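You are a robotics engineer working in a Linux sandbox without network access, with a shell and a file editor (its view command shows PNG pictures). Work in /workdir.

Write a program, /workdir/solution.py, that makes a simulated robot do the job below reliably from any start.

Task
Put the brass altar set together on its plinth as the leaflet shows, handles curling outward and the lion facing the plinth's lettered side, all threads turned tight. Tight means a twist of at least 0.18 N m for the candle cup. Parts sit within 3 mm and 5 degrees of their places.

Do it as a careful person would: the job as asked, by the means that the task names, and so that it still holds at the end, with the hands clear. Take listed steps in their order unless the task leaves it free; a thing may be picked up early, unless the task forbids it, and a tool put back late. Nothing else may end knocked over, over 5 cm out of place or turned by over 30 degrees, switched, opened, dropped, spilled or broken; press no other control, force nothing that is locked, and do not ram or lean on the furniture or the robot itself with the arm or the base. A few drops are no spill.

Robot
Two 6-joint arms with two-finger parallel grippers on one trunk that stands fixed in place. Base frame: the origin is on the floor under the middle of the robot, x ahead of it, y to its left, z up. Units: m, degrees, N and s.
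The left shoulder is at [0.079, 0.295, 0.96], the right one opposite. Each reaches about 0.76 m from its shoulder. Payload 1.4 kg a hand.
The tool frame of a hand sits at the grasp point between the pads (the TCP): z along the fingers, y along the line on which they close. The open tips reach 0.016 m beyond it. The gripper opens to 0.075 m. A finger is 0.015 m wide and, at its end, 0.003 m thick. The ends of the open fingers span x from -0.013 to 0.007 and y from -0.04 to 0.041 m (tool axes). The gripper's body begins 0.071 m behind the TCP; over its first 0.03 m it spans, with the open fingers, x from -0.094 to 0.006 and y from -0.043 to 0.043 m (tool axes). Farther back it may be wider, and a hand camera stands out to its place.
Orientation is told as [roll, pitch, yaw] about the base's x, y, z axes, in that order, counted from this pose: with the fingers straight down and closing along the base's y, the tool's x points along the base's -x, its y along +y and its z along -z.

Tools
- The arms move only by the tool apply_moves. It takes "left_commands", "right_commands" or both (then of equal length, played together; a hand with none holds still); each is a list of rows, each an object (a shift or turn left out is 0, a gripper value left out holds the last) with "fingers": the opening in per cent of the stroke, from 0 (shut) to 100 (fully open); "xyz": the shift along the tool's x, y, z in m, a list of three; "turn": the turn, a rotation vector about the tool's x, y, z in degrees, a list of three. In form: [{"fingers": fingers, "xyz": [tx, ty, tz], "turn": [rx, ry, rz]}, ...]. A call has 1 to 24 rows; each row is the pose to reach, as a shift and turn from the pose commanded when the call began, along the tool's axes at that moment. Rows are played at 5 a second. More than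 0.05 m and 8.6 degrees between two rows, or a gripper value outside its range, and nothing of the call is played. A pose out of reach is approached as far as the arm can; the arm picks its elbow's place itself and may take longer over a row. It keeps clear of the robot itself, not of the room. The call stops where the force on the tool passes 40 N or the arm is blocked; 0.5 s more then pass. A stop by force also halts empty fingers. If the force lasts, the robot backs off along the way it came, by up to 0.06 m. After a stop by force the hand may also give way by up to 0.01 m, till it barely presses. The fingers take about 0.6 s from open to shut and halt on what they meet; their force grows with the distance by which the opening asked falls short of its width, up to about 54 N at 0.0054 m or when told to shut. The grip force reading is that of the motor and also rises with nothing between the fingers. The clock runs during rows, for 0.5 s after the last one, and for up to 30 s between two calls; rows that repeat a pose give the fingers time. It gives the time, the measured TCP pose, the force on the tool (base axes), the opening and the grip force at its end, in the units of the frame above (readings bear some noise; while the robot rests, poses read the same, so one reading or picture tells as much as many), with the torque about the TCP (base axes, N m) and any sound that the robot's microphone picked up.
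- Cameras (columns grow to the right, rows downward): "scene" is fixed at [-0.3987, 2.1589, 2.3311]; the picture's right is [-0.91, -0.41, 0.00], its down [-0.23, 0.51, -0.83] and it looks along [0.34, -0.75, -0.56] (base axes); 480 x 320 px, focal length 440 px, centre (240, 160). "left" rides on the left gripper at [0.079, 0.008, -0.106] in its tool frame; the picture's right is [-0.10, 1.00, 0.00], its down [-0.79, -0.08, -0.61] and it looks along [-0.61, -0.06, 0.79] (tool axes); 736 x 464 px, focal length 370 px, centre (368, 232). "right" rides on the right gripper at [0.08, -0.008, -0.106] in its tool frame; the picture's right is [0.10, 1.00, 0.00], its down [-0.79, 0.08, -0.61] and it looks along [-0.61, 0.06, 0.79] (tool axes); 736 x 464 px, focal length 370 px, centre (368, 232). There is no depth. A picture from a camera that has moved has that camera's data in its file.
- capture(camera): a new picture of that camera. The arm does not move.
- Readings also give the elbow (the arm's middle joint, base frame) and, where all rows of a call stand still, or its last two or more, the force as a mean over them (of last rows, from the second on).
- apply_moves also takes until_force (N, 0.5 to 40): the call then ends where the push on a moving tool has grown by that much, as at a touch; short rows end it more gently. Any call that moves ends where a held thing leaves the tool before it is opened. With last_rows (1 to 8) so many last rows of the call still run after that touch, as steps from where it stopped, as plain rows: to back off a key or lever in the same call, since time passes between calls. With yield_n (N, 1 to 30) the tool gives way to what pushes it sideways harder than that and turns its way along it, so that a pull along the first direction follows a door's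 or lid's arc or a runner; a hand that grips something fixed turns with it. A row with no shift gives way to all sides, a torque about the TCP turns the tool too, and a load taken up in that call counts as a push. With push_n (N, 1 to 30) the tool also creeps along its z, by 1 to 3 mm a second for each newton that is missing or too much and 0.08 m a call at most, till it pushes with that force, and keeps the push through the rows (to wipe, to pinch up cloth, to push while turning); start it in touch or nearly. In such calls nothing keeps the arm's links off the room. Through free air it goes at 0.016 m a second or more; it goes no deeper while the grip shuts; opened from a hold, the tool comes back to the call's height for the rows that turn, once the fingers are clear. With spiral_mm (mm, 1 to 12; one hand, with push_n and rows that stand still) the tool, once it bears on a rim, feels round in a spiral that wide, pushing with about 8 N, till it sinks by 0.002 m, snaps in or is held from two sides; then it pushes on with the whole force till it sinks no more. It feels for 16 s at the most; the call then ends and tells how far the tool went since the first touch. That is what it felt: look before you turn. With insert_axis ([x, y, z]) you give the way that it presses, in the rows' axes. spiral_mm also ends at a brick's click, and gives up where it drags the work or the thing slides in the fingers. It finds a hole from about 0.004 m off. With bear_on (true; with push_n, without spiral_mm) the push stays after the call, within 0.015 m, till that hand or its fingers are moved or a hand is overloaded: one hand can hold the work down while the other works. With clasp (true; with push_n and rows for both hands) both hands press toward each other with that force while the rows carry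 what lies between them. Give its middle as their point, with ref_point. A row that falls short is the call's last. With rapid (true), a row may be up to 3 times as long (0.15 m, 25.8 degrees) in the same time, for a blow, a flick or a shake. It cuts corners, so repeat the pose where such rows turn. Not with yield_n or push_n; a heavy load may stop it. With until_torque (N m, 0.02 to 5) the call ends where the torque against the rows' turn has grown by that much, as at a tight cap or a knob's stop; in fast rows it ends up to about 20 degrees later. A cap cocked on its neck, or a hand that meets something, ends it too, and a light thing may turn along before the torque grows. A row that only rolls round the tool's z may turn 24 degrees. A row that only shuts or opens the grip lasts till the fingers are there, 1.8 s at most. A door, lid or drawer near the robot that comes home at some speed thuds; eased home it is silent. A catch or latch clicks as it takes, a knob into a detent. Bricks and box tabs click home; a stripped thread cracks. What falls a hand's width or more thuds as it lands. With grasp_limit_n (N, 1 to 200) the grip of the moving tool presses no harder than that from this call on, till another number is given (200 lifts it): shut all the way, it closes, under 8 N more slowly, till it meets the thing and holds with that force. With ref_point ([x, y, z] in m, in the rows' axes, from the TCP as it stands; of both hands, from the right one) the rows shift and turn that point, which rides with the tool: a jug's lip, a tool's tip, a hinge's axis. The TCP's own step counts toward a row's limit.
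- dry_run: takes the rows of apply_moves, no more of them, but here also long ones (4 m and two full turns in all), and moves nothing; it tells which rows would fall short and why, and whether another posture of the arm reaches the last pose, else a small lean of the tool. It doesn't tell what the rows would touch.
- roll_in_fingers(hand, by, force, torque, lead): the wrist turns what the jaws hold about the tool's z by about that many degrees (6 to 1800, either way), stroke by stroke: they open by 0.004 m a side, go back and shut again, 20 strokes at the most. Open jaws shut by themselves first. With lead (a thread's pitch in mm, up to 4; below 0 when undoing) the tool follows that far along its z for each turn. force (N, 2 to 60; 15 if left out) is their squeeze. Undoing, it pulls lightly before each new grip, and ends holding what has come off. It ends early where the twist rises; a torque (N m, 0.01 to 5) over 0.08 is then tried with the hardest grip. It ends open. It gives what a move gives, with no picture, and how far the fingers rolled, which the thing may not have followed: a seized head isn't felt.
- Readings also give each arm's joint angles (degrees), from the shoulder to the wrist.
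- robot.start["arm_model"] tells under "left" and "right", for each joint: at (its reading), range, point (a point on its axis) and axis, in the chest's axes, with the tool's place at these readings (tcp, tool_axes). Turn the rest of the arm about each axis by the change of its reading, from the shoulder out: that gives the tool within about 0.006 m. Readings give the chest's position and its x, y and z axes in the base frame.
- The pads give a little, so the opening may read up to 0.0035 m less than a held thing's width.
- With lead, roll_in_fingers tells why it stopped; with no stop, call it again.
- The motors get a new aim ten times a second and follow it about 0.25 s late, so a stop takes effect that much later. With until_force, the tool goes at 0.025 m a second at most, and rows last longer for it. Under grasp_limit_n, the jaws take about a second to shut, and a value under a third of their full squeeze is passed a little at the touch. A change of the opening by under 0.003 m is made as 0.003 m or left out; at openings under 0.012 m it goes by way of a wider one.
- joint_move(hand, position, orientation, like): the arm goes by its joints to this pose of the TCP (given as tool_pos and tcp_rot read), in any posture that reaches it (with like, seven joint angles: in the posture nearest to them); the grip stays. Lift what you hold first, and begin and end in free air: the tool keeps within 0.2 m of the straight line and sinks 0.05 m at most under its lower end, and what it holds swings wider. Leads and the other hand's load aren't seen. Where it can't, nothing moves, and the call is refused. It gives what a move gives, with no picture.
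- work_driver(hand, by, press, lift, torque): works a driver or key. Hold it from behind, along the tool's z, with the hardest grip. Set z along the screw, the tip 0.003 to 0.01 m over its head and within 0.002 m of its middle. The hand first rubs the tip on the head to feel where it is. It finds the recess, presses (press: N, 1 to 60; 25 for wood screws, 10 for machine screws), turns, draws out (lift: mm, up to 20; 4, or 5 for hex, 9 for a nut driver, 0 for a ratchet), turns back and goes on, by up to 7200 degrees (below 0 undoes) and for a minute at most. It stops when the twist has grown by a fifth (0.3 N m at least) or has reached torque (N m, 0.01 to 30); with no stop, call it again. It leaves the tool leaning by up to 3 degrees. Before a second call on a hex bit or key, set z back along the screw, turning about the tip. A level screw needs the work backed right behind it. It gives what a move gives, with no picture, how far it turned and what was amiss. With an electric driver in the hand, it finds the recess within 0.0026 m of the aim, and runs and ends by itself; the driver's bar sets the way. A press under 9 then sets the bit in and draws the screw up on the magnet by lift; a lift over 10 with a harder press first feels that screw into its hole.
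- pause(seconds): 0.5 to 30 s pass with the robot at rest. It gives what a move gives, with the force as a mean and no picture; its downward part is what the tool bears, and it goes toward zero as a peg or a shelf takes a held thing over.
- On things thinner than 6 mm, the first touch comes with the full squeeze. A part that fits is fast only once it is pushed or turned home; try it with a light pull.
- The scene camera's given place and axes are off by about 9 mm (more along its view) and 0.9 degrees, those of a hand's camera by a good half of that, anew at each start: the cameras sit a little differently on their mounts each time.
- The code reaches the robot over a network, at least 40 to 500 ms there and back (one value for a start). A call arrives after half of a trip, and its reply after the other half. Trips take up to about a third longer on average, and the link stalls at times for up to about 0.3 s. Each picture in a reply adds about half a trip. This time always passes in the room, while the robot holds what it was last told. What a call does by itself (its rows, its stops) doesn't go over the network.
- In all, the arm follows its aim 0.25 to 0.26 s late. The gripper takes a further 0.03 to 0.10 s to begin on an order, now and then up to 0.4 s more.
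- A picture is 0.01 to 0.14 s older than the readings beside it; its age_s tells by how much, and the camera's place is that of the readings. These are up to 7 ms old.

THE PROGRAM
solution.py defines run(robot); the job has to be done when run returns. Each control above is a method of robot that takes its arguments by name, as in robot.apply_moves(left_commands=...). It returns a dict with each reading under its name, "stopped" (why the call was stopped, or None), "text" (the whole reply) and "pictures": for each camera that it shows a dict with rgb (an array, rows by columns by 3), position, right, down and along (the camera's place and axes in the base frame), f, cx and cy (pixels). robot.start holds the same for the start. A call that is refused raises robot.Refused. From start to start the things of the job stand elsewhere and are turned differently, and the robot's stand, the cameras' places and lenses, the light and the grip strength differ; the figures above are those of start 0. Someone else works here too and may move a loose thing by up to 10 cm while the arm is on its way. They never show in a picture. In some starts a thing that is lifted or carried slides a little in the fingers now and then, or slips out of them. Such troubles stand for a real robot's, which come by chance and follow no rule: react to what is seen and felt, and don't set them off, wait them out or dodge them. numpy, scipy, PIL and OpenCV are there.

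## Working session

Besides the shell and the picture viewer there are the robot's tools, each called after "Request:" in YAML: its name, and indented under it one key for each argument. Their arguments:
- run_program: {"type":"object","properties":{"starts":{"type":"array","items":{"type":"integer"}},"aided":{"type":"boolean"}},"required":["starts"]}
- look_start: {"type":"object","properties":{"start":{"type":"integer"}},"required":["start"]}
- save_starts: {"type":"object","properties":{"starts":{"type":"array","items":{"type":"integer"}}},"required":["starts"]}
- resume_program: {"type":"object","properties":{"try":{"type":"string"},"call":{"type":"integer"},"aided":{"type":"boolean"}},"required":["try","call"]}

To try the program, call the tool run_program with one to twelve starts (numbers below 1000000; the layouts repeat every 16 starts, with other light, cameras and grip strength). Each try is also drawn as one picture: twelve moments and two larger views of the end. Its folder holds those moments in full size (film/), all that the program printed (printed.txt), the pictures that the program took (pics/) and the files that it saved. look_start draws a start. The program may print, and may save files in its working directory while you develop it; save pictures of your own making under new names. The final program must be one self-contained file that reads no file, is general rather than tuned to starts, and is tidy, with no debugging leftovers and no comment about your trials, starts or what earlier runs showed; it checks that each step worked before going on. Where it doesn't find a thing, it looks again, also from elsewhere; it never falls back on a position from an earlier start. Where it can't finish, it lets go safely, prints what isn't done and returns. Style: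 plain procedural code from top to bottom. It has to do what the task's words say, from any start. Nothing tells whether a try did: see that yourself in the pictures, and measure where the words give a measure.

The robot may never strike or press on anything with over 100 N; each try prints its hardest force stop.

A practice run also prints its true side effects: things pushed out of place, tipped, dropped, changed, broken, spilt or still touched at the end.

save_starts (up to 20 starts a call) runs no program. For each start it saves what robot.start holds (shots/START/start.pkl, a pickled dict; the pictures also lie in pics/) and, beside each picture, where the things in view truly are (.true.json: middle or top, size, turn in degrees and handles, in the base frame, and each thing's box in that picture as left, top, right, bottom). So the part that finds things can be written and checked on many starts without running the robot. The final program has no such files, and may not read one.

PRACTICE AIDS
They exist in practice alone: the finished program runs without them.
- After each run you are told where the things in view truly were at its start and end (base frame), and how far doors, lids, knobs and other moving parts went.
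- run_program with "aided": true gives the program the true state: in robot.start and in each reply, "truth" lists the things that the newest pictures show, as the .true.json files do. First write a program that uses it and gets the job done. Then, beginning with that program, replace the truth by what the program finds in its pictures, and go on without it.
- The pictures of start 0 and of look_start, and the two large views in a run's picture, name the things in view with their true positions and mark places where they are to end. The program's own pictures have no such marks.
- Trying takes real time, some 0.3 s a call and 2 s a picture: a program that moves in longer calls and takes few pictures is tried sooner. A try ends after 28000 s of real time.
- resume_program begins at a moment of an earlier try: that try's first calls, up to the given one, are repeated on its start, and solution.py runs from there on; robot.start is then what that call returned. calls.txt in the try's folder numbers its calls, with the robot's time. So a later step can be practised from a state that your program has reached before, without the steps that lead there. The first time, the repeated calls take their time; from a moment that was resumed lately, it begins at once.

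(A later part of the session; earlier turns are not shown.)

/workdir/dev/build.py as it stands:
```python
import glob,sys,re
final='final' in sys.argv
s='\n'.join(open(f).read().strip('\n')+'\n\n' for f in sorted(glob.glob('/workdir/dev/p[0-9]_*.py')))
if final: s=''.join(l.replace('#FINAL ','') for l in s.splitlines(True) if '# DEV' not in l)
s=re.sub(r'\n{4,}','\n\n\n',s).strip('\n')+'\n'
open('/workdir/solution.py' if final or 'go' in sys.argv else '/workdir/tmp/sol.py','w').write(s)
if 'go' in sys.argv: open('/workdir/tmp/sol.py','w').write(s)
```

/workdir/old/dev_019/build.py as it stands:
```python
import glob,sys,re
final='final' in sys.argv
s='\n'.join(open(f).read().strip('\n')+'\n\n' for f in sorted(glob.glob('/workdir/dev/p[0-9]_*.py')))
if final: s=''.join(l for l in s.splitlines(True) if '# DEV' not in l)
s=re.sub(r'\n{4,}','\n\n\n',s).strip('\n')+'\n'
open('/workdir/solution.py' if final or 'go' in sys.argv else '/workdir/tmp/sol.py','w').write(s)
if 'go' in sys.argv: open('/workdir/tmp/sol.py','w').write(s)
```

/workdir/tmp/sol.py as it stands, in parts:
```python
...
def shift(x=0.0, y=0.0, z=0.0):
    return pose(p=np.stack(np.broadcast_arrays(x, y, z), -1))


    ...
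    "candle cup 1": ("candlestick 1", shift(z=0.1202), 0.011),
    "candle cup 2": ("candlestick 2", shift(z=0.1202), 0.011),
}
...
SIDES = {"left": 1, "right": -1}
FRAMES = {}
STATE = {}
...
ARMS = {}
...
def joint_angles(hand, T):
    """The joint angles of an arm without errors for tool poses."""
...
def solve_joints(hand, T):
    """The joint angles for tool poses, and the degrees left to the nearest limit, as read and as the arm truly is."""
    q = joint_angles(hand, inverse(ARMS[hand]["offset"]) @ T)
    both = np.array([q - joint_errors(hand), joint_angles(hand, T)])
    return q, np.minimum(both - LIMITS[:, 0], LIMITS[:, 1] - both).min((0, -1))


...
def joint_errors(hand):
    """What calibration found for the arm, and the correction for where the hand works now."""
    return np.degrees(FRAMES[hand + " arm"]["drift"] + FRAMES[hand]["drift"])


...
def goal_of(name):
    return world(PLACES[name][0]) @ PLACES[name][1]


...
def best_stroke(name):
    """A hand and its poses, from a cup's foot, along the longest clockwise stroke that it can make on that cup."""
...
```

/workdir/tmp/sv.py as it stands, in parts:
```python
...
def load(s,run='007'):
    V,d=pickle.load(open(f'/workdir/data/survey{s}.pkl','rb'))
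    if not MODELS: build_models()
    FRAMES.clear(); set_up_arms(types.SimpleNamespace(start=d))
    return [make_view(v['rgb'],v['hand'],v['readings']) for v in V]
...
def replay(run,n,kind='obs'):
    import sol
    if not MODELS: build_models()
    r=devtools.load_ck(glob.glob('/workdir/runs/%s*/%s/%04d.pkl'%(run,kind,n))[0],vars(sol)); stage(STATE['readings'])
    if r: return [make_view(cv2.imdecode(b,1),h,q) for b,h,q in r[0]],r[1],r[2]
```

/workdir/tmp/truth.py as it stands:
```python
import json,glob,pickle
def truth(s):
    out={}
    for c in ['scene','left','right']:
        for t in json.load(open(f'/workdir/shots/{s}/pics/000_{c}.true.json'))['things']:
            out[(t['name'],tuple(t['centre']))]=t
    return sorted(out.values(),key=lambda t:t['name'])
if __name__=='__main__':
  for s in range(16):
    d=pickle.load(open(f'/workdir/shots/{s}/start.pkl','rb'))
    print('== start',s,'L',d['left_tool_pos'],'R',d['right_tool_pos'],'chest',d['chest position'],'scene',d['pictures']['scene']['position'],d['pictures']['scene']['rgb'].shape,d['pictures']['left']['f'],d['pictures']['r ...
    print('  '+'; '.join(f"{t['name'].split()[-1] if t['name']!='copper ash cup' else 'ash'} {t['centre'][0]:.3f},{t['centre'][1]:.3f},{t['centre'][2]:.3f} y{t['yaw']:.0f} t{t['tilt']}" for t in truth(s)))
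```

```bash
cd /workdir && awk '$1>=650 && $1<=675' runs/029_start34/calls.log | cut -c1-220; echo; awk '$1>=500 && $1<=514' runs/029_start34/calls.log | cut -c1-220; sed -n 654,660p runs/029_start34/calls.txt | cut -c1-600; cat tmp/sv.py
```

```text
650 left 3 [0.7, -0.6, -1.2] [0.04, 0.03, 0.04] [-4.3, 31.3, 0.0, 106.1, 16.0, 31.5, 109.7] 0.0452 
651 left 3 [0.6, -0.7, -1.3] [0.04, 0.01, 0.02] [-9.4, 30.1, 0.0, 102.0, 30.4, 30.0, 99.6] 0.0452 
654 right 23 [-0.8, 0.3, -0.4] [-0.01, -0.04, 0.0] [-51.7, 1.9, 0.0, 94.0, 83.9, 89.9, -24.3] 0.0454 
655 left 1 [0.4, 0.4, -1.2] [0.02, 0.03, 0.02] [-9.4, 30.1, 0.0, 102.0, 30.4, 30.0, 99.7] 0.0452 
656 left 17 [-1.4, 1.4, -2.1] [-0.25, -0.32, -0.01] [28.7, 44.6, 0.0, 42.5, 76.1, 120.2, 85.3] 0.0452 
657 left 1 [-1.7, 1.5, -1.6] [-0.21, -0.37, 0.0] [28.7, 44.6, 0.0, 42.5, 76.1, 120.2, 85.3] 0.0452 
658 left 1 [2.6, -1.0, -0.7] [-0.38, -0.58, -0.02] [28.6, 44.7, 0.0, 43.8, 76.7, 120.5, 85.2] 0.0452 
659 left 2 [3.2, 0.2, -1.4] [-0.33, -0.6, -0.02] [28.6, 44.5, 0.0, 44.2, 76.8, 120.5, 85.3] 0.0452 
660 left 2 [2.2, -0.3, -0.4] [-0.33, -0.6, 0.0] [28.6, 43.7, 0.0, 45.5, 77.2, 120.7, 84.8] 0.0452 
661 left 2 [-2.5, 1.5, -3.7] [-0.31, -0.55, 0.03] [28.5, 42.4, 0.0, 48.1, 77.8, 120.8, 84.4] 0.0452 
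662 left 1 [-1.8, 2.0, -2.8] [-0.29, -0.53, 0.01] [28.5, 42.3, 0.0, 47.9, 77.7, 120.8, 84.4] 0.0452 
663 left 1 [2.8, -0.5, -0.2] [-0.32, -0.5, 0.03] [28.5, 42.0, 0.0, 48.7, 77.9, 120.8, 84.4] 0.0452 
665 left 3 [1.6, -2.6, 3.2] [-0.11, -0.14, 0.0] [27.2, 40.3, 0.0, 56.2, 78.6, 121.1, 83.2] 0.0452 
666 left 1 [-1.0, 0.3, 0.9] [-0.05, -0.16, -0.02] [27.2, 40.3, 0.0, 56.3, 78.5, 121.1, 83.0] 0.0452 
667 left 2 [-4.0, 4.1, -2.7] [-0.28, -0.29, 0.06] [33.7, 45.0, 0.0, 45.5, 78.1, 130.4, 90.8] 0.0452 
668 left 2 [-2.1, 3.3, -2.7] [-0.34, -0.44, -0.01] [33.7, 45.1, 0.0, 45.6, 78.2, 130.8, 91.1] 0.0452 
669 left 2 [3.1, -1.2, -0.8] [-0.28, -0.41, 0.02] [33.7, 44.0, 0.0, 48.2, 78.9, 130.8, 91.0] 0.0452 
670 left 1 [3.0, -1.6, -0.8] [-0.31, -0.42, 0.01] [33.7, 43.8, 0.0, 48.4, 79.0, 130.8, 91.0] 0.0452 
671 left 1 [2.7, -0.7, -1.3] [-0.27, -0.41, -0.01] [33.5, 43.3, 0.0, 49.3, 79.1, 131.0, 90.4] 0.0452 
673 left 3 [2.6, -4.4, 2.7] [-0.03, -0.09, -0.03] [31.5, 41.4, 0.0, 56.7, 79.5, 131.4, 88.0] 0.0452 
674 left 1 [-0.4, -0.5, 0.0] [-0.07, -0.11, 0.0] [31.3, 41.4, 0.0, 56.7, 79.5, 131.7, 88.0] 0.075 
675 right 1 [1.1, -1.2, 1.0] [0.02, -0.05, 0.0] [-51.8, 1.8, 0.0, 94.3, 83.8, 89.9, -24.3] 0.075 

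501 left 22 [-1.4, -0.6, -0.1] [0.03, -0.03, -0.01] [-57.8, -2.0, 0.0, 95.3, 77.5, 90.6, -29.3] 0.0365 
502 right 1 [-2.1, 1.3, 0.1] [-0.03, 0.04, -0.01] [-0.9, 49.8, 0.0, 59.6, 72.4, 40.4, 85.9] 0.046 
503 right 1 [3.3, 0.0, 0.5] [0.04, 0.01, -0.01] [-0.6, 50.1, 0.0, 58.2, 73.4, 40.5, 79.4] 0.046 
504 right 24 [3.7, -0.7, 0.5] [-0.02, 0.01, 0.01] [8.0, 54.5, 0.0, 34.8, 87.5, 48.7, -57.6] 0.046 
505 right 5 [1.3, 0.1, 0.2] [0.03, 0.04, -0.01] [9.0, 53.7, 0.0, 34.5, 87.7, 49.7, -71.0] 0.046 
506 right 3 [-3.9, 0.1, -1.4] [0.04, -0.01, -0.04] [9.5, 53.5, 0.0, 33.6, 88.3, 50.1, -77.7] 0.046 
507 right 2 [-2.7, -0.3, -0.9] [0.01, 0.01, -0.02] [9.6, 53.2, 0.0, 34.4, 88.0, 50.4, -81.4] 0.046 
508 right 1 [4.4, 0.4, 1.0] [-0.02, 0.02, -0.04] [9.6, 53.0, 0.0, 34.9, 87.6, 50.5, -82.6] 0.046 
509 right 1 [-1.0, -0.2, 0.0] [0.02, -0.02, -0.01] [9.6, 53.1, 0.0, 34.4, 87.9, 50.5, -83.2] 0.046 
511 right 4 [1.8, -0.5, -0.8] [0.0, 0.03, 0.04] [12.1, 53.0, 0.0, 39.2, 82.0, 50.8, -83.0] 0.046 
514 left 1 [-0.3, 1.0, -0.1] [0.0, -0.03, 0.01] [-57.7, -2.0, 0.0, 95.3, 77.6, 90.6, -29.0] 0.075 
654 972.2 s apply_moves
655 972.9 s apply_moves
656 977.0 s apply_moves
657 978.0 s apply_moves
658 978.8 s apply_moves
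659 979.8 s apply_moves
660 980.5 s apply_moves
import os; os.environ['OPENBLAS_NUM_THREADS']='1'
import sys,pickle,types,glob,time
os.system('python3 /workdir/dev/build.py')
sys.path.insert(0,'/workdir/tmp')
from sol import *
import devtools; devtools.LOG['echo']=True
from truth import truth
def load(s,run='007'):
    V,d=pickle.load(open(f'/workdir/data/survey{s}.pkl','rb'))
    if not MODELS: build_models()
    FRAMES.clear(); set_up_arms(types.SimpleNamespace(start=d))
    return [make_view(v['rgb'],v['hand'],v['readings']) for v in V]
def sheet(ims,out,cols):
    ims=list(ims)
    while len(ims)%cols: ims.append(np.zeros_like(ims[0]))
    cv2.imwrite(out,np.vstack([np.hstack(ims[r:r+cols]) for r in range(0,len(ims),cols)]))
def half(i,f=0.62): return cv2.resize(i[::-1,::-1],None,fx=f,fy=f,interpolation=cv2.INTER_AREA)
def draw(v,names=None,sc=1):
    it=each([v]); next(it); im=cv2.resize(v['rgb'][:,:,::-1],None,fx=sc,fy=sc,interpolation=cv2.INTER_CUBIC)
    for n in names or [b for b in bodies() if b!='leaflet']:
        l=outline(v,n,2.5)
        if l:
            for u,o in zip(l['u'],l['outer']): cv2.circle(im,tuple(np.int32(((u+0.5)*sc-0.5)*16)),8*sc//2+4,(255,255,0) if o else (255,0,255),-1,cv2.LINE_AA,4)
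    stage(STATE['readings']); return im
def true_poses(T):
    out=[]
    for t in T:
        k=[k for k in list(FOLDS)+['plinth'] if k in t['name']]
        if not k: continue
        k=k[0]; c=shift(*t['centre'])
        if k=='handle': P=c@turn('z',t['yaw'])@turn('x',t['tilt'])@shift(-.0059,0,-.0415)
        elif k=='candle cup' and t['tilt']>20: P=c@turn('z',t['yaw']-90)@turn('x',t['tilt'])@shift(0,0,-.0185)
        else: P=c@turn('z',t['yaw'])@shift(0,0,-t['size'][2]/2)
        out.append((k,P))
    return out
def compare(s):
    P=true_poses(truth(s)); A=[p for k,p in P if k=='plinth'][0]; X=A@inverse(world('plinth')); o=[]
    for n in PARTS:
        if n not in FRAMES: o.append(n+' MISSING'); continue
        k=PARTS[n]; W=X@world(n); c=MODELS[k]['centre']
        p=min([p for kk,p in P if kk==k],key=lambda p:np.linalg.norm(apply(p,c)-apply(W,c)))
        a=np.degrees(np.arccos(np.clip(p[:3,2]@W[:3,2],-1,1))) if FOLDS[k]>4 else min(gap(p,W@S)[1] for S in symmetries(k))
        d=1e3*(apply(W,c)-apply(p,c))
        if np.abs(d).max()>2.5 or a>3: o.append('%s %s %.0f'%(n,','.join('%.0f'%x for x in d),a))
    print(s,'plinth off',np.round(1e3*(world('plinth')-A)[:3,3]),round(heading(X[:,0]),1),*[joint_errors(h).round(1) for h in SIDES],' | '.join(o),end='')
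def restore(s):
    V=load(s); F,sl,top,er=pickle.load(open(f'/workdir/tmp/st{s}.pkl','rb'))
    for n,f in F.items(): FRAMES[n]=dict(f,model=MODELS.get(f['kind']))
    for v,x in zip(V,sl): v['slack']=x
    STATE['failures']=[]; STATE['balks']=0; STATE['top']=top; stage(STATE['readings']); return V
def true_scene(s):
    d=pickle.load(open(f'/workdir/shots/{s}/start.pkl','rb'))
    if not MODELS: build_models()
    FRAMES.clear(); set_up_arms(types.SimpleNamespace(start=d)); STATE['failures']=[]
    P=true_poses(truth(s))
    for k,T in P:
        n=k if k in PARTS or k=='plinth' else (k+' 1' if k+' 1' not in FRAMES else k+' 2')
        add_frame(n,'table',inverse(world('table'))@T,k)
    add_frame('rings','plinth',np.eye(4),'rings')
    p=world('plinth'); front=min(min(world(n)[0,3] for n in PARTS if n in FRAMES)-0.01,p[0,3]-0.2)
    STATE['top']=np.array([[front,-0.52],[0.95,-0.52],[0.95,0.75],[front,0.75]])
    add_frame('leaflet','table',shift(max(p[0,3]+0.23,max(world(n)[0,3] for n in PARTS if n in FRAMES and abs(world(n)[1,3]-0.24)<0.24)+0.15),0.24),'leaflet')
    for n in PARTS:
        if n in FRAMES: lay_down(n)
def replay(run,n,kind='obs'):
    import sol
    if not MODELS: build_models()
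    r=devtools.load_ck(glob.glob('/workdir/runs/%s*/%s/%04d.pkl'%(run,kind,n))[0],vars(sol)); stage(STATE['readings'])
    if r: return [make_view(cv2.imdecode(b,1),h,q) for b,h,q in r[0]],r[1],r[2]
```

```bash
cd /workdir && cat > tmp/t30.py <<'E'
from sv import *
replay('029_start34',653,'ck')
for h in SIDES: print(h,joint_errors(h),np.degrees(FRAMES[h+' arm']['drift']),ARMS[h]['offset'][:3,3]*1e3, ARMS[h]['read'])
STATE['balks']=0
hand,stroke=best_stroke('candle cup 2')
foot=shift(*goal_of('candle cup 2')[:3,3])
for back in (0,0.024,0.055):
    q,m=solve_joints(hand,foot@stroke[0]@shift(z=-back)); print(back,q,q-joint_errors(hand),joint_angles(hand,foot@stroke[0]@shift(z=-back)),m)
q,m=solve_joints(hand,foot@stroke); print(q[::5],m[::5])
E
cd tmp && python3 t30.py; python3 - <<'E'
import pickle
d=pickle.load(open('/workdir/shots/2/start.pkl','rb'))
print(d['arm_model']['left'])
E
```

```text
left [-0.42  0.03  0.27  7.97 -0.67  0.92] [-0.92  0.03  0.06  8.13 -0.9   0.59] [33.8  -0.54 -8.37] [ -9.58  30.35 101.26  31.16  29.99  99.45]
right [-0.31  0.37  0.16 -0.45 -0.3   2.14] [-0.22  0.05 -0.01 -0.62 -0.63  2.36] [-2.7  -2.63  0.6 ] [ 38.18  48.1   48.04  45.87  65.35 -59.93]
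0 [ 24.71  42.46  58.18  75.42 119.77  82.12] [ 25.12  42.43  57.91  67.45 120.43  81.2 ] [ 23.1   53.16  41.09  80.91 119.64  80.28] 7.094946290693258
0.024 [ 26.21  43.09  52.35  81.49 119.86  83.85] [ 26.63  43.06  52.08  73.52 120.52  82.93] [ 24.5   55.46  31.92  88.58 119.75  81.89] -0.578158671090037
0.055 [ 28.16  45.47  41.93  90.65 119.94  86.1 ] [ 28.58  45.43  41.66  82.68 120.61  85.18] [ 26.33  61.65  13.76 101.59 119.86  83.99] -16.23921488820876
[[ 24.71  42.46  58.18  75.42 119.77  82.12]
 [ 24.07  34.12  72.46  58.5  116.34  59.02]
 [ 22.69  28.46  82.04  46.   109.21  37.12]
 [ 20.71  25.28  87.41  38.71  99.45  16.75]
 [ 18.41  24.44  88.81  36.78  88.44  -2.71]
 [ 16.16  25.93  86.31  40.21  77.63 -22.33]
 [ 14.33  29.79  79.8   49.    68.47 -43.09]
 [ 13.15  36.18  68.97  62.85  62.3  -65.42]] [ 7.09 26.85 40.14 47.55 49.2  45.28 35.53 19.84]
{'at': [29.81, 13.64, 0.0, 92.55, 73.38, 89.63, 29.58], 'range': [[-148.0, 173.0], [-88.0, 118.0], [0.0, 0.0], [2.0, 175.0], [-88.0, 88.0], [2.0, 178.0], [-118.0, 118.0]], 'point': [[0.06, 0.3, -0.0409], [0.0773, 0.29, 0.0], [0.0773, 0.29, 0.0], [0.1314, 0.2591, 0.2566], [0.35, 0.1338, 0.2458], [0.3848, 0.1139, 0.1721], [0.3506, 0.1332, 0.1366]], 'axis': [[0.0, 0.0, -1.0], [0.4972, 0.8677, 0.0], [0.0, 0.0, 0.0], [0.4972, 0.8677, 0.0], [0.4972, 0.8677, 0.0], [0.8676, -0.4971, 0.0075], [-0.0033, 0.0093, 1.0]], 'slides': [False, False, False, False, False, False, False], 'tcp': [0.3071, 0.1322, 0.0054], 'tool_axes': [[-1.0, 0.0041, -0.0034], [0.0041, 1.0, -0.0093], [0.0033, -0.0093, -1.0]]}
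```

```bash
cd /workdir && for s in 16 20 31; do echo == $s; grep -E "MOVE|SETB|PLACED|SCREW|DRAW|SHORT|stopped|review|forget|confirm" runs/029_start$s/trace.txt | cut -c1-200; done
```

```text
== 16
[28 35 179] DRAW candle cup 1 left 50.00 [-35.98   1.1    0.  ] [744.95  94.03 753.99]
[75 128 269] review 12 censer 0.97/495 ash cup 0.92/289 handle 1 0.98/498 handle 2 0.96/323 lid 0.95/454 candlestick 1 0.95/944 candlestick 2 0.96/754 drip pan 1 0.96/561 drip pan 2 0.96/336 candle cu
[75 128 269]   confirm candle cup 1 0.99 208 0.90
[75 128 271] DRAW candle cup 1 left 50.00 [-34.43  10.52   0.  ] [731.74  94.86 753.99]
[121 202 354] review 12 censer 0.95/557 ash cup 0.96/251 handle 1 0.97/442 handle 2 0.94/253 lid 0.94/359 candlestick 1 0.96/1028 candlestick 2 0.97/681 drip pan 1 0.95/455 drip pan 2 0.93/276 candle 
[121 202 354]   confirm candle cup 1 0.95 242 0.88
[121 202 356] DRAW candle cup 1 left 45.00 [-34.44  10.47   0.  ] [716.78 100.54 753.99]
[143 248 394] SHORT , approached as far as the arm can: row 18 (row 18: joint 4 at its end (1 is at the shoulder); short by 0.01 m and 1.0 degrees)
[165 275 435] review 11 censer 0.95/400 ash cup 0.93/210 handle 1 0.97/543 handle 2 0.94/249 lid 0.95/393 candlestick 1 0.95/962 candlestick 2 0.97/725 drip pan 1 0.95/549 drip pan 2 0.95/336 candle c
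[165 275 436]   confirm candle cup 1 0.96 279 0.88
[165 275 531] MOVE candle cup 1 left table 5.82 37.00 42.38 11.36
[199 348 608] MOVE censer left place 0.07 57.00 40.00 39.90
[212 366 628] stopped stopped in row 4 (left hand): the held thing left the tool; the comman
[212 366 628] SETBACK the left arm was stopped on its way: stopped in row 4 (left hand): the held thing left the tool; the commanded pose is now the measured one
[212 366 628] MOVE censer left place 0.03 57.00 41.20 38.96
[215 378 639] SETBACK the censer has left the fingers
[246 420 696] review 12 censer 0.00/932 ash cup 0.95/288 handle 1 0.98/441 handle 2 0.07/189 lid 0.89/440 candlestick 1 0.95/879 candlestick 2 0.96/737 drip pan 1 0.96/626 drip pan 2 0.95/461 candle c
[246 420 698]   confirm censer 0.09 972 0.10
[246 420 698] forget censer
[246 420 698]   confirm censer 0.07 955 0.11
[246 420 699]   confirm handle 2 0.22 202 0.40
[246 420 699] forget handle 2
[246 420 733] SETBACK the handle 2 cannot be found
[270 482 795] review 10 censer 0.81/593 ash cup 0.94/183 handle 1 0.95/210 lid 0.96/430 candlestick 1 0.96/673 candlestick 2 0.96/581 drip pan 1 0.95/364 drip pan 2 0.97/349 candle cup 1 0.97/114 cand
[270 482 802] MOVE censer left table 1.09 57.00 40.07 70.00
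[285 513 835] SETBACK the censer is not where it should be
[327 563 893] review 10 censer 0.12/549 ash cup 0.95/273 handle 1 0.97/416 handle 2 0.38/210 lid 0.91/443 candlestick 1 0.94/420 candlestick 2 0.97/433 drip pan 1 0.99/351 drip pan 2 0.96/221 candle c
[327 563 894]   confirm censer 0.18 574 0.33
[327 563 894] forget censer
[327 563 894]   confirm censer 0.08 467 0.16
[327 563 895]   confirm handle 2 0.45 222 0.29
[327 563 895] forget handle 2
[327 563 931] MOVE censer left table 1.09 57.00 33.29 50.00
[360 636 1010] MOVE censer left place 0.05 57.00 40.00 39.80
[401 690 1083] PLACED censer [0.98 0.32]
[401 690 1084] MOVE ash cup left place 0.19 58.00 35.00 34.91
[456 760 1180] PLACED ash cup [0.44 0.27]
[456 760 1182] MOVE handle 1 left other hand 2.41 8.00 20.15 73.78
[486 809 1240] MOVE handle 1 right place 0.47 14.00 29.12 79.55
[526 866 1358] PLACED handle 1 [0.52 0.45]
[526 866 1360] MOVE handle 2 left table 4.70 7.00 39.83 39.82
[560 920 1422] MOVE handle 2 right other hand 3.07 8.00 1.19 88.17
[590 968 1480] MOVE handle 2 left place 0.85 10.00 88.39 73.93
[622 1015 1552] PLACED handle 2 [1.81 1.46]
[622 1015 1552] MOVE lid left place 0.05 20.00 40.00 39.96
[664 1074 1621] PLACED lid [1.1  0.58]
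[664 1074 1621] MOVE candlestick 1 right place 0.55 25.00 40.03 40.06
[703 1131 1695] PLACED candlestick 1 [0.88 0.33]
[703 1131 1695] MOVE candlestick 2 left place 0.94 25.00 59.86 59.81
[749 1204 1782] PLACED candlestick 2 [0.74 0.92]
[749 1204 1782] MOVE drip pan 1 left place 0.32 23.80 40.00 39.86
[799 1268 1857] PLACED drip pan 1 [0.87 0.46]
[799 1268 1857] MOVE drip pan 2 left place 0.27 23.80 35.00 34.95
[804 1279 1868] SETBACK the drip pan 2 is not where it should be
[823 1310 1899] review 7 censer 0.88/371 ash cup 0.93/41 handle 1 0.98/248 handle 2 0.97/178 lid 0.89/234 candlestick 1 0.90/426 candlestick 2 0.93/443 drip pan 1 0.97/259 drip pan 2 0.00/126 candle c
[823 1310 1899]   confirm drip pan 2 0.00 121 0.00
[823 1310 1899] forget drip pan 2
[823 1310 1899]   confirm drip pan 2 0.08 195 0.21
[823 1310 1900] MOVE drip pan 2 left place 0.67 23.80 35.00 35.28
[875 1389 1992] PLACED drip pan 2 [1.   0.14]
[875 1389 1993] MOVE candle cup 1 left place 0.36 29.50 3.76 80.02
[915 1451 2079] PLACED candle cup 1 [0.46 0.33]
[915 1451 2079] SCREW right 132 80.00
[982 1606 2341] stopped stopped in row 9 (right hand): the torque grew by the amount asked; th
[991 1615 2357] SCREWED candle cup 1 True 0.23
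[991 1615 2358] MOVE candle cup 2 left place 0.18 29.50 34.42 45.11
[1032 1669 2445] PLACED candle cup 2 [0.95 1.03]
[1032 1669 2445] SCREW left 148 40.00
[1037 1683 2456] SHORT , approached as far as the arm can: row 2 (row 2: joint 4 at its end (1 is at the shoulder); short by 0.007 m and 2.0 degrees)
[1038 1685 2456] SHORT , approached as far as the arm can: row 2 (row 2: joint 4 at its end (1 is at the shoulder); short by 0.005 m and 2.0 degrees)
[1099 1822 2703] stopped stopped in row 3 (left hand): the torque grew by the amount asked; the
[1112 1834 2730] SCREWED candle cup 2 True 0.47
[1135 1866 2771] review 10 censer 0.84/633 ash cup 0.85/36 handle 1 0.91/139 handle 2 0.97/334 lid 0.87/279 candlestick 1 0.94/429 candlestick 2 0.94/515 drip pan 1 0.98/273 drip pan 2 0.96/196 candle
== 20
[28 35 171] DRAW drip pan 2 right 45.00 [-32.67 -15.12   0.  ] [683.72 -11.45 744.07]
[78 127 263] review 12 censer 0.96/664 ash cup 0.96/355 handle 1 0.97/452 handle 2 0.97/354 lid 0.93/287 candlestick 1 0.95/842 candlestick 2 0.96/879 drip pan 1 0.98/263 drip pan 2 0.98/361 candle cu
[78 127 264]   confirm drip pan 2 0.99 363 0.90
[78 127 264] MOVE censer left place 0.27 57.00 30.00 29.90
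[140 210 381] PLACED censer [1.2  0.01]
[140 210 382] MOVE ash cup left place 0.19 58.00 35.00 34.93
[192 281 485] PLACED ash cup [0.54 0.37]
[192 281 492] MOVE handle 1 right other hand 2.20 8.00 10.18 25.38
[222 331 552] MOVE handle 1 left place 0.34 14.00 75.48 40.34
[253 373 639] PLACED handle 1 [0.6  1.34]
[253 373 642] MOVE handle 2 left place 1.86 9.00 10.02 80.17
[344 500 874] PLACED handle 2 [0.72 1.09]
[344 500 875] MOVE lid left place 0.39 20.00 19.96 20.16
[383 563 972] PLACED lid [0.72 0.43]
[383 563 973] MOVE candlestick 1 right place 0.53 25.00 39.88 39.92
[516 748 1293] PLACED candlestick 1 [0.84 0.32]
[516 748 1294] MOVE candlestick 2 left place 0.63 25.00 50.10 49.98
[561 827 1409] PLACED candlestick 2 [0.91 0.53]
[561 827 1410] MOVE drip pan 1 right place 0.35 23.80 45.08 44.89
[608 889 1498] PLACED drip pan 1 [0.73 0.36]
[608 889 1500] MOVE drip pan 2 right table 2.06 23.80 50.02 50.00
[644 949 1569] MOVE drip pan 2 left place 0.27 23.80 35.00 34.90
[694 1014 1656] PLACED drip pan 2 [1.16 0.4 ]
[694 1014 1658] MOVE candle cup 1 right place 0.16 29.50 34.25 44.83
[741 1088 1769] PLACED candle cup 1 [0.76 0.24]
[741 1088 1769] SCREW right 148 60.00
[749 1109 1782] SHORT , approached as far as the arm can: row 1 (row 1: joint 4 at its end (1 is at the shoulder); short by 0.006 m and 1.0 degrees)
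[803 1246 2030] stopped stopped in row 3 (right hand): the torque grew by the amount asked; th
[813 1254 2050] SCREWED candle cup 1 True 0.33
[813 1254 2051] MOVE candle cup 2 left place 0.16 29.50 44.37 35.16
[854 1322 2156] PLACED candle cup 2 [1.35 0.19]
[854 1322 2156] SCREW left 168 10.00
[858 1338 2168] SHORT , approached as far as the arm can: row 9 (row 9: joint 4 at its end (1 is at the shoulder); short by 0.006 m and 2.0 degrees)
[858 1338 2168] SETBACK the left arm was stopped on its way: it fell short of its aim
[858 1338 2168] SCREW left 168 10.00
[860 1340 2170] SHORT , approached as far as the arm can: row 1 (row 1: joint 4 at its end (1 is at the shoulder); short by 0.005 m and 2.0 degrees)
[861 1341 2171] SHORT , approached as far as the arm can: row 1 (row 1: joint 4 at its end (1 is at the shoulder); short by 0.007 m and 3.0 degrees)
[862 1342 2172] SHORT , approached as far as the arm can: row 1 (row 1: joint 4 at its end (1 is at the shoulder); short by 0.005 m and 2.0 degrees)
[863 1343 2172] SHORT , approached as far as the arm can: row 1 (row 1: joint 4 at its end (1 is at the shoulder); short by 0.004 m and 2.0 degrees)
[864 1344 2173] SHORT , approached as far as the arm can: row 2 (row 2: joint 4 at its end (1 is at the shoulder); short by 0.007 m and 4.0 degrees)
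[865 1345 2174] SHORT , approached as far as the arm can: row 1 (row 1: joint 4 at its end (1 is at the shoulder); short by 0.006 m and 4.0 degrees)
[927 1484 2428] stopped stopped in row 3 (left hand): the torque grew by the amount asked; the
[936 1493 2447] SHORT , approached as far as the arm can: row 2 (row 2: joint 4 at its end (1 is at the shoulder); short by 0.006 m and 0.0 degrees)
[937 1493 2448] SCREWED candle cup 2 True 0.34
[964 1527 2502] review 11 censer 0.72/613 ash cup 0.93/40 handle 1 0.96/293 handle 2 0.96/254 lid 0.94/254 candlestick 1 0.82/460 candlestick 2 0.87/544 drip pan 1 0.99/301 drip pan 2 0.98/302 candle 
== 31
[28 32 186] DRAW handle 2 left 25.00 [-25.62  25.29   0.  ] [606.02 157.51 746.84]
[75 118 267] review 12 censer 0.92/542 ash cup 0.98/298 handle 1 0.96/598 handle 2 0.94/551 lid 0.94/410 candlestick 1 0.96/910 candlestick 2 0.95/1097 drip pan 1 0.92/387 drip pan 2 0.96/315 candle c
[75 118 268]   confirm handle 2 0.98 543 0.88
[75 118 272] DRAW handle 2 left 25.00 [-18.33  30.98   0.  ] [593.4  163.25 747.23]
[123 188 352] review 12 censer 0.90/533 ash cup 0.97/268 handle 1 0.96/408 handle 2 0.27/449 lid 0.91/307 candlestick 1 0.96/853 candlestick 2 0.95/1110 drip pan 1 0.89/304 drip pan 2 0.95/301 candle 
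[123 188 352]   confirm handle 2 0.97 431 0.89
[123 188 355] MOVE handle 2 left table 5.70 7.00 20.21 20.21
[156 239 520] MOVE candle cup 2 left table 1.43 29.50 37.38 35.92
[191 310 593] MOVE censer left place 0.10 57.00 49.99 49.84
[231 356 669] PLACED censer [1.   0.08]
[231 356 670] MOVE ash cup left place 0.19 58.00 35.00 34.84
[280 417 762] PLACED ash cup [0.52 0.36]
[280 417 766] MOVE handle 1 right other hand 2.15 8.00 20.10 30.88
[309 466 829] MOVE handle 1 left place 0.19 14.00 80.35 30.16
[343 510 915] PLACED handle 1 [2.55 2.25]
[343 510 921] MOVE handle 2 left place 2.14 10.00 19.80 69.55
[386 569 1014] PLACED handle 2 [1.09 0.62]
[386 569 1014] MOVE lid left place 0.51 58.00 30.21 29.97
[430 633 1113] PLACED lid [0.5  0.88]
[430 633 1113] MOVE candlestick 1 right place 0.28 15.60 50.00 49.84
[469 697 1208] PLACED candlestick 1 [1.75 0.79]
[469 697 1209] MOVE candlestick 2 left place 0.73 25.00 60.08 59.83
[513 771 1319] PLACED candlestick 2 [0.65 0.24]
[513 771 1320] MOVE drip pan 1 right place 0.27 23.80 35.00 34.86
[562 837 1421] PLACED drip pan 1 [0.98 0.36]
[562 837 1421] MOVE drip pan 2 left place 0.27 23.80 34.73 34.83
[565 852 1433] SHORT , approached as far as the arm can: row 21 (row 21: the arm would meet the robot's body; short by 0.006 m and 1.0 degrees)
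[565 852 1433] SETBACK the left arm was stopped on its way: it fell short of its aim
[565 852 1433] MOVE drip pan 2 left place 0.31 23.80 34.70 34.93
[616 920 1542] PLACED drip pan 2 [1.15 0.16]
[616 920 1543] MOVE candle cup 1 right place 0.27 29.50 39.31 39.84
[656 978 1642] PLACED candle cup 1 [0.74 1.31]
[656 978 1642] SCREW right 148 60.00
[662 997 1654] SHORT , approached as far as the arm can: row 1 (row 1: joint 4 at its end (1 is at the shoulder); short by 0.003 m and 1.0 degrees)
[723 1132 1883] stopped stopped in row 3 (right hand): the torque grew by the amount asked; th
[732 1139 1896] SCREWED candle cup 1 True 0.05
[732 1139 1896] MOVE candle cup 2 left place 0.22 29.50 29.46 49.81
[746 1158 1911] stopped stopped in row 3 (left hand): the held thing left the tool; the comman
[746 1158 1911] SETBACK the left arm was stopped on its way: stopped in row 3 (left hand): the held thing left the tool; the commanded pose is now the measured one
[746 1158 1912] MOVE candle cup 2 left place 0.08 29.50 26.56 47.50
[748 1170 1919] SETBACK the candle cup 2 has left the fingers
[779 1209 1968] review 10 censer 0.76/702 ash cup 0.87/49 handle 1 0.89/293 handle 2 0.97/268 lid 0.92/303 candlestick 1 0.88/511 candlestick 2 0.88/451 drip pan 1 0.89/306 drip pan 2 0.98/340 candle 
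[779 1209 1968]   confirm candle cup 2 0.04 267 0.06
[779 1209 1968] forget candle cup 2
[779 1209 1969]   confirm candle cup 2 0.05 201 0.16
[779 1209 1970] MOVE candle cup 2 left place 0.21 29.50 34.42 44.98
[819 1276 2060] PLACED candle cup 2 [0.52 0.2 ]
[819 1276 2060] SCREW left 224 10.00
[822 1291 2072] SHORT , approached as far as the arm can: row 22 (row 22: joint 4 at its end (1 is at the shoulder); short by 0.008 m and 3.0 degrees)
[823 1292 2072] SHORT , approached as far as the arm can: row 2 (row 2: joint 4 at its end (1 is at the shoulder); short by 0.005 m and 2.0 degrees)
[824 1293 2073] SHORT , approached as far as the arm can: row 1 (row 1: joint 4 at its end (1 is at the shoulder); short by 0.004 m and 2.0 degrees)
[825 1294 2074] SHORT , approached as far as the arm can: row 1 (row 1: joint 4 at its end (1 is at the shoulder); short by 0.003 m and 2.0 degrees)
[826 1294 2074] SHORT , approached as far as the arm can: row 1 (row 1: joint 4 at its end (1 is at the shoulder); short by 0.003 m and 2.0 degrees)
[827 1295 2075] SHORT , approached as far as the arm can: row 1 (row 1: joint 4 at its end (1 is at the shoulder); short by 0.004 m and 1.0 degrees)
[883 1413 2299] stopped stopped in row 18 (left hand): the torque grew by the amount asked; th
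[892 1421 2314] SCREWED candle cup 2 True 0.25
[919 1451 2361] review 10 censer 0.76/737 ash cup 0.90/37 handle 1 0.91/225 handle 2 0.90/272 lid 0.91/223 candlestick 1 0.92/566 candlestick 2 0.87/470 drip pan 1 0.93/359 drip pan 2 0.98/397 candle 
```

```bash
cd /workdir && cat tmp/sh.py; ls runs/029_start16/snaps | awk '$0>="0200" && $0<"0365"' | tr '\n' ' '; sed -n '/^\[199 /,/^\[360 /p' runs/029_start16/trace.txt | grep -v -e '  lower' -e '  lock' | cut -c1-210 | head -70
```

```text
# montage of snaps: sh.py RUNPREFIX first last [cols scale]
import sys,glob,cv2,numpy as np,os
d=sorted(glob.glob('/workdir/runs/%s*'%sys.argv[1]))[0]
fs=sorted(glob.glob(d+'/snaps/*.jpg'))
sel=[]
for a in sys.argv[2].split(','):
    lo,hi=(a.split('-')*2)[:2]; sel+=[f for f in fs if int(lo)<=int(os.path.basename(f)[:4])<=int(hi)]
cols=int(sys.argv[3]) if len(sys.argv)>3 else 3; sc=float(sys.argv[4]) if len(sys.argv)>4 else 0.6
ims=[cv2.resize(cv2.imread(f),None,fx=sc,fy=sc,interpolation=cv2.INTER_AREA if sc<1 else cv2.INTER_CUBIC) for f in sel]
while len(ims)%cols: ims.append(np.zeros_like(ims[0]))
cv2.imwrite('/workdir/tmp/m.png',np.vstack([np.hstack(ims[r:r+cols]) for r in range(0,len(ims),cols)])); print(len(sel))
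0202a.jpg 0204a.jpg 0211a.jpg 0274a.jpg 0276a.jpg 0284a.jpg 0285a.jpg 0331a.jpg 0333a.jpg 0342a.jpg 0344a.jpg 0360a.jpg 0364a.jpg [199 348 608]   see [1.66 1.66] handle 2 0.95/118 candle cup 1 0.97/108 [ 0.14  0.13  0.23  0.14 -0.05  0.  ] [ 0.52  1.04  0.36  0.08 -0.48 -0.15]
[199 348 608] CK censer
[199 348 608] MOVE censer left place 0.07 57.00 40.00 39.90
[202 353 614]   see [1.53 1.56] censer 0.90/281 [ 0.05  0.14  0.1   0.01 -0.06  0.05] [ 0.18  0.3   0.02  0.04  0.17 -0.28]
[204 356 616]   see [1.49] censer 0.86/338 [-0.08  0.11  0.12  0.05 -0.02  0.04] [ 0.74 -0.06  0.01  0.1   0.15 -0.27]
[208 360 619] grasp error [-0.24  0.2  -0.01  0.02  0.03  0.05]
[209 361 621] closed 56.40 57.00 54.10
[211 363 625]   see [1.36 1.36] censer 0.78/360 [0. 0. 0. 0. 0. 0.] [-1.13  0.19  0.8  -0.09 -0.81  0.08]
[212 366 628] stopped stopped in row 4 (left hand): the held thing left the tool; the comman
[212 366 628] SETBACK the left arm was stopped on its way: stopped in row 4 (left hand): the held thing left the tool; the commanded pose is now the measured one
[212 366 628] CK censer
[212 366 628] MOVE censer left place 0.03 57.00 41.20 38.96
[213 370 632]   watch 1.53 0.25 [-0.26 -0.95  0.15] 0.02
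[215 378 639] SETBACK the censer has left the fingers
[246 420 696] review 12 censer 0.00/932 ash cup 0.95/288 handle 1 0.98/441 handle 2 0.07/189 lid 0.89/440 candlestick 1 0.95/879 candlestick 2 0.96/737 drip pan 1 0.96/626 drip pan 2 0.95/461 candle cup 1 0.97/
[246 420 698]   confirm censer 0.09 972 0.10
[246 420 698] forget censer
[246 420 698]   confirm censer 0.07 955 0.11
[246 420 699]   confirm handle 2 0.22 202 0.40
[246 420 699] forget handle 2
[246 420 700]   try handle 0.75 89.80 [ 0.85 -0.67] 0.27 80 0.18
[246 420 700]   try handle 0.72 89.80 [ 0.71 -0.67] 0.36 94 0.22
[246 420 701]   try censer 0.72 0.00 [0.48 0.49] 0.20 593 0.36
[246 420 702]   try censer 0.70 65.17 [0.45 0.47] 0.25 602 0.37
[246 420 702]   try censer 0.69 0.00 [0.49 0.46] 0.14 670 0.30
[246 420 703]   try censer 0.68 65.17 [0.54 0.52] 0.39 567 0.47
[246 420 703]   try handle 0.68 89.80 [ 0.85 -0.67] 0.15 85 0.10
[246 420 703]   try handle 0.67 89.80 [ 0.81 -0.66] 0.37 89 0.22
[246 420 705]   try censer 0.67 110.06 [0.54 0.46] 0.83 613 0.84
[246 420 705]   try censer 0.65 110.06 [0.54 0.45] 0.69 567 0.74
[246 420 706]   try censer 0.65 0.00 [0.49 0.49] 0.24 585 0.37
[246 420 707]   try censer 0.65 81.77 [0.44 0.48] 0.30 631 0.34
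[246 420 707]   try censer 0.65 110.06 [0.52 0.44] 0.69 579 0.74
[246 420 707]   try censer 0.64 90.00 [0.53 0.46] 0.32 550 0.40
[246 420 708]   try censer 0.64 90.00 [0.54 0.46] 0.27 629 0.39
[246 420 708]   try censer 0.64 131.88 [0.49 0.45] 0.36 609 0.45
[246 420 709]   try handle 0.64 93.68 [ 0.85 -0.65] 0.22 73 0.14
[246 420 709]   try handle 0.63 89.80 [ 0.95 -0.  ] 0.00 158 0.00
[246 420 709]   try censer 0.62 74.29 [0.55 0.51] 0.28 610 0.38
[246 420 710]   try censer 0.62 110.06 [0.48 0.44] 0.26 589 0.38
[246 420 710]   try censer 0.62 110.06 [0.53 0.45] 0.46 594 0.62
[246 420 711]   try censer 0.62 110.06 [0.55 0.51] 0.22 594 0.34
[246 420 711]   try censer 0.62 110.06 [0.55 0.5 ] 0.27 569 0.39
[246 420 712]   try censer 0.62 110.06 [0.53 0.53] 0.27 580 0.42
[246 420 713]   try censer 0.62 110.06 [0.55 0.52] 0.27 583 0.36
[246 420 714]   try censer 0.61 90.00 [0.49 0.54] 0.22 576 0.37
[246 420 714]   try censer 0.61 110.06 [0.46 0.46] 0.33 628 0.37
[246 420 714]   try handle 0.61 89.80 [0.96 0.02] 0.00 149 0.00
[246 420 715]   try censer 0.61 81.77 [0.48 0.44] 0.23 640 0.31
[246 420 715]   try censer 0.61 74.29 [0.54 0.48] 0.37 595 0.43
[246 420 716]   try censer 0.61 110.06 [0.45 0.52] 0.23 566 0.34
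[246 420 717]   try censer 0.61 131.88 [0.46 0.46] 0.23 602 0.33
[246 420 717]   try censer 0.61 81.77 [0.54 0.47] 0.26 559 0.37
[246 420 718]   try censer 0.61 81.77 [0.54 0.46] 0.29 561 0.40
[246 420 718]   try censer 0.61 74.29 [0.55 0.51] 0.28 629 0.38
[246 420 719]   try censer 0.61 131.88 [0.5  0.53] 0.28 518 0.40
[246 420 719]   try censer 0.60 81.77 [0.55 0.48] 0.25 679 0.34
[246 420 720]   try censer 0.60 90.00 [0.5 0.4] 0.16 664 0.32
[246 420 720]   try censer 0.60 110.06 [0.53 0.46] 0.54 621 0.66
[246 420 721]   try censer 0.59 56.00 [0.52 0.52] 0.29 604 0.44
[246 420 722]   try censer 0.59 131.88 [0.53 0.45] 0.18 628 0.30
[246 420 722]   try censer 0.59 56.00 [0.52 0.44] 0.30 580 0.36
[246 420 723]   try censer 0.59 74.29 [0.54 0.44] 0.23 614 0.35
[246 420 723]   try censer 0.58 180.00 [0.5  0.48] 0.27 578 0.37
[246 420 723]   try handle 0.58 89.80 [ 0.97 -0.67] 0.29 137 0.21
[246 420 724]   try censer 0.57 110.06 [0.46 0.5 ] 0.22 593 0.34
[246 420 724]   try censer 0.57 81.77 [0.53 0.54] 0.28 632 0.40
[246 420 725]   try censer 0.57 131.88 [0.48 0.53] 0.31 580 0.34
[246 420 725]   try censer 0.56 56.00 [0.53 0.45] 0.19 688 0.27
[246 420 726]   try censer 0.56 81.77 [0.48 0.52] 0.23 627 0.34
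```

View /workdir/runs/029_start16/film.png

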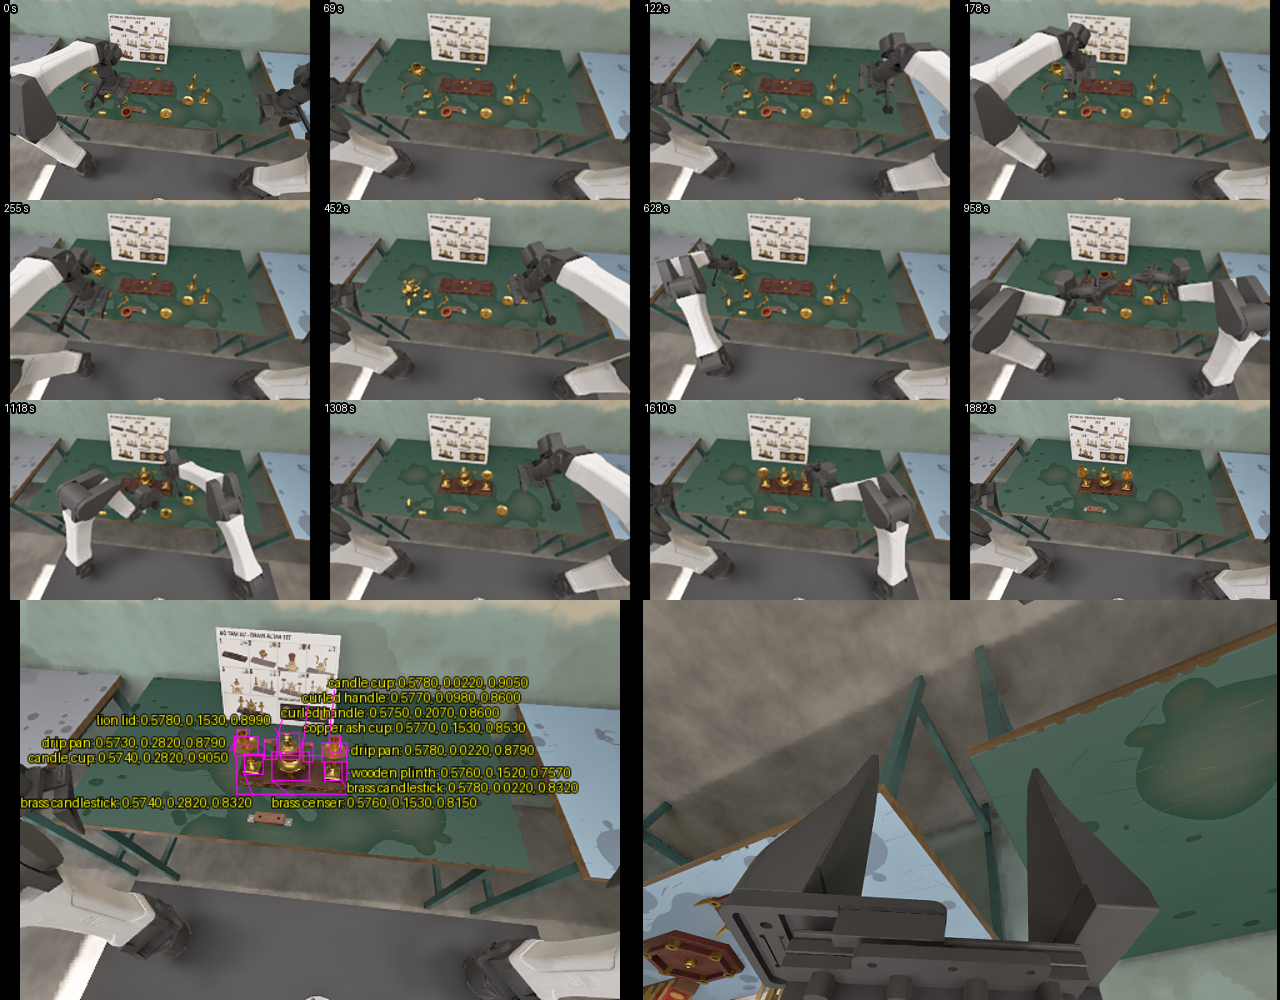

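```bash
cd /workdir && python3 tmp/sh.py 029_start16 211-360 3 0.58; sed -n '/^\[270 /,/^\[360 /p' runs/029_start16/trace.txt | grep -v -e '  lower' -e '  lock' -e '  try' | cut -c1-230 | head -50
```

```text
10
[270 482 795] review 10 censer 0.81/593 ash cup 0.94/183 handle 1 0.95/210 lid 0.96/430 candlestick 1 0.96/673 candlestick 2 0.96/581 drip pan 1 0.95/364 drip pan 2 0.97/349 candle cup 1 0.97/114 candle cup 2 0.97/93 plinth 0.99/9
[270 482 797] CK censer
[270 482 802] MOVE censer left table 1.09 57.00 40.07 70.00
[274 503 819]   see [1.3  1.29] candle cup 1 0.97/116 candle cup 2 0.90/28 censer 0.67/236 [-0.05  0.38  0.08 -0.11 -0.26  0.11] [-1.09 -0.19 -0.05  0.53  0.24 -1.65]
[276 505 822]   see [1.37] candle cup 1 0.98/129 censer 0.74/274 [ 0.05  0.31  0.11 -0.   -0.11  0.21] [-1.15 -0.31 -0.07  0.16 -0.13 -1.43]
[281 510 826] grasp error [ 0.15 -0.13 -0.42  0.07  0.15  0.08]
[282 512 828] closed 56.20 57.00 53.60
[284 513 832]   see [0.64 0.69 0.69 0.71] lid 0.93/42 candle cup 1 0.98/125 censer 0.27/264 [ 0.26  0.44  0.17 -0.08 -0.02  0.11] [-1.34 -0.09  4.3   0.95  8.14  1.8 ]
[285 513 835]   see [0.64 0.7  0.68 0.74] lid 0.93/43 candle cup 1 0.98/124 censer 0.29/262 [ 0.26  0.45  0.17 -0.08 -0.02  0.11] [-1.19 -0.67  4.54  0.76  7.79  1.69]
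[285 513 835] SETBACK the censer is not where it should be
[327 563 893] review 10 censer 0.12/549 ash cup 0.95/273 handle 1 0.97/416 handle 2 0.38/210 lid 0.91/443 candlestick 1 0.94/420 candlestick 2 0.97/433 drip pan 1 0.99/351 drip pan 2 0.96/221 candle cup 1 0.99/219 candle cup 2 0.9
[327 563 894]   confirm censer 0.18 574 0.33
[327 563 894] forget censer
[327 563 894]   confirm censer 0.08 467 0.16
[327 563 895]   confirm handle 2 0.45 222 0.29
[327 563 895] forget handle 2
[327 563 924] CK censer
[327 563 931] MOVE censer left table 1.09 57.00 33.29 50.00
[331 602 960]   see [1.58 1.58] handle 2 0.95/116 candle cup 1 0.94/112 censer 0.91/266 [ 0.3   0.15  0.08 -0.08  0.39 -0.15] [-1.03 -1.08  0.03 -0.88 -0.42  0.39]
[333 604 963]   see [1.55] handle 2 0.95/98 candle cup 1 0.95/74 censer 0.89/301 [ 0.23  0.34  0.03 -0.09  0.37 -0.1 ] [-1.61 -1.19  0.07 -0.51 -0.22  0.77]
[339 610 968] grasp error [-0.25  0.41  0.45 -0.11 -0.27  0.17]
[340 612 970] closed 54.80 57.00 54.30
[342 614 974]   see [1.38 1.34] handle 2 0.93/40 candle cup 1 0.97/83 censer 0.77/323 [ 0.23  0.3   0.18  0.04 -0.02  0.01] [-8.5  -0.35  7.25  0.52 -3.38  0.05]
[344 620 986]   see [1.41 1.4 ] censer 0.78/351 plinth 0.97/89 rings 0.97/87 [ 0.06  0.2  -0.   -0.06  0.52  0.35] [ 1.71  0.1  -1.6  -0.3   2.39 -0.15]
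[360 636 1010]   see [1.42 1.43] lid 0.80/47 censer 0.79/255 plinth 0.96/108 rings 0.92/98 [ 0.15  0.21 -0.08 -0.14  0.34  0.38] [-2.01  1.23 -1.33  1.06  1.14  0.11]
```

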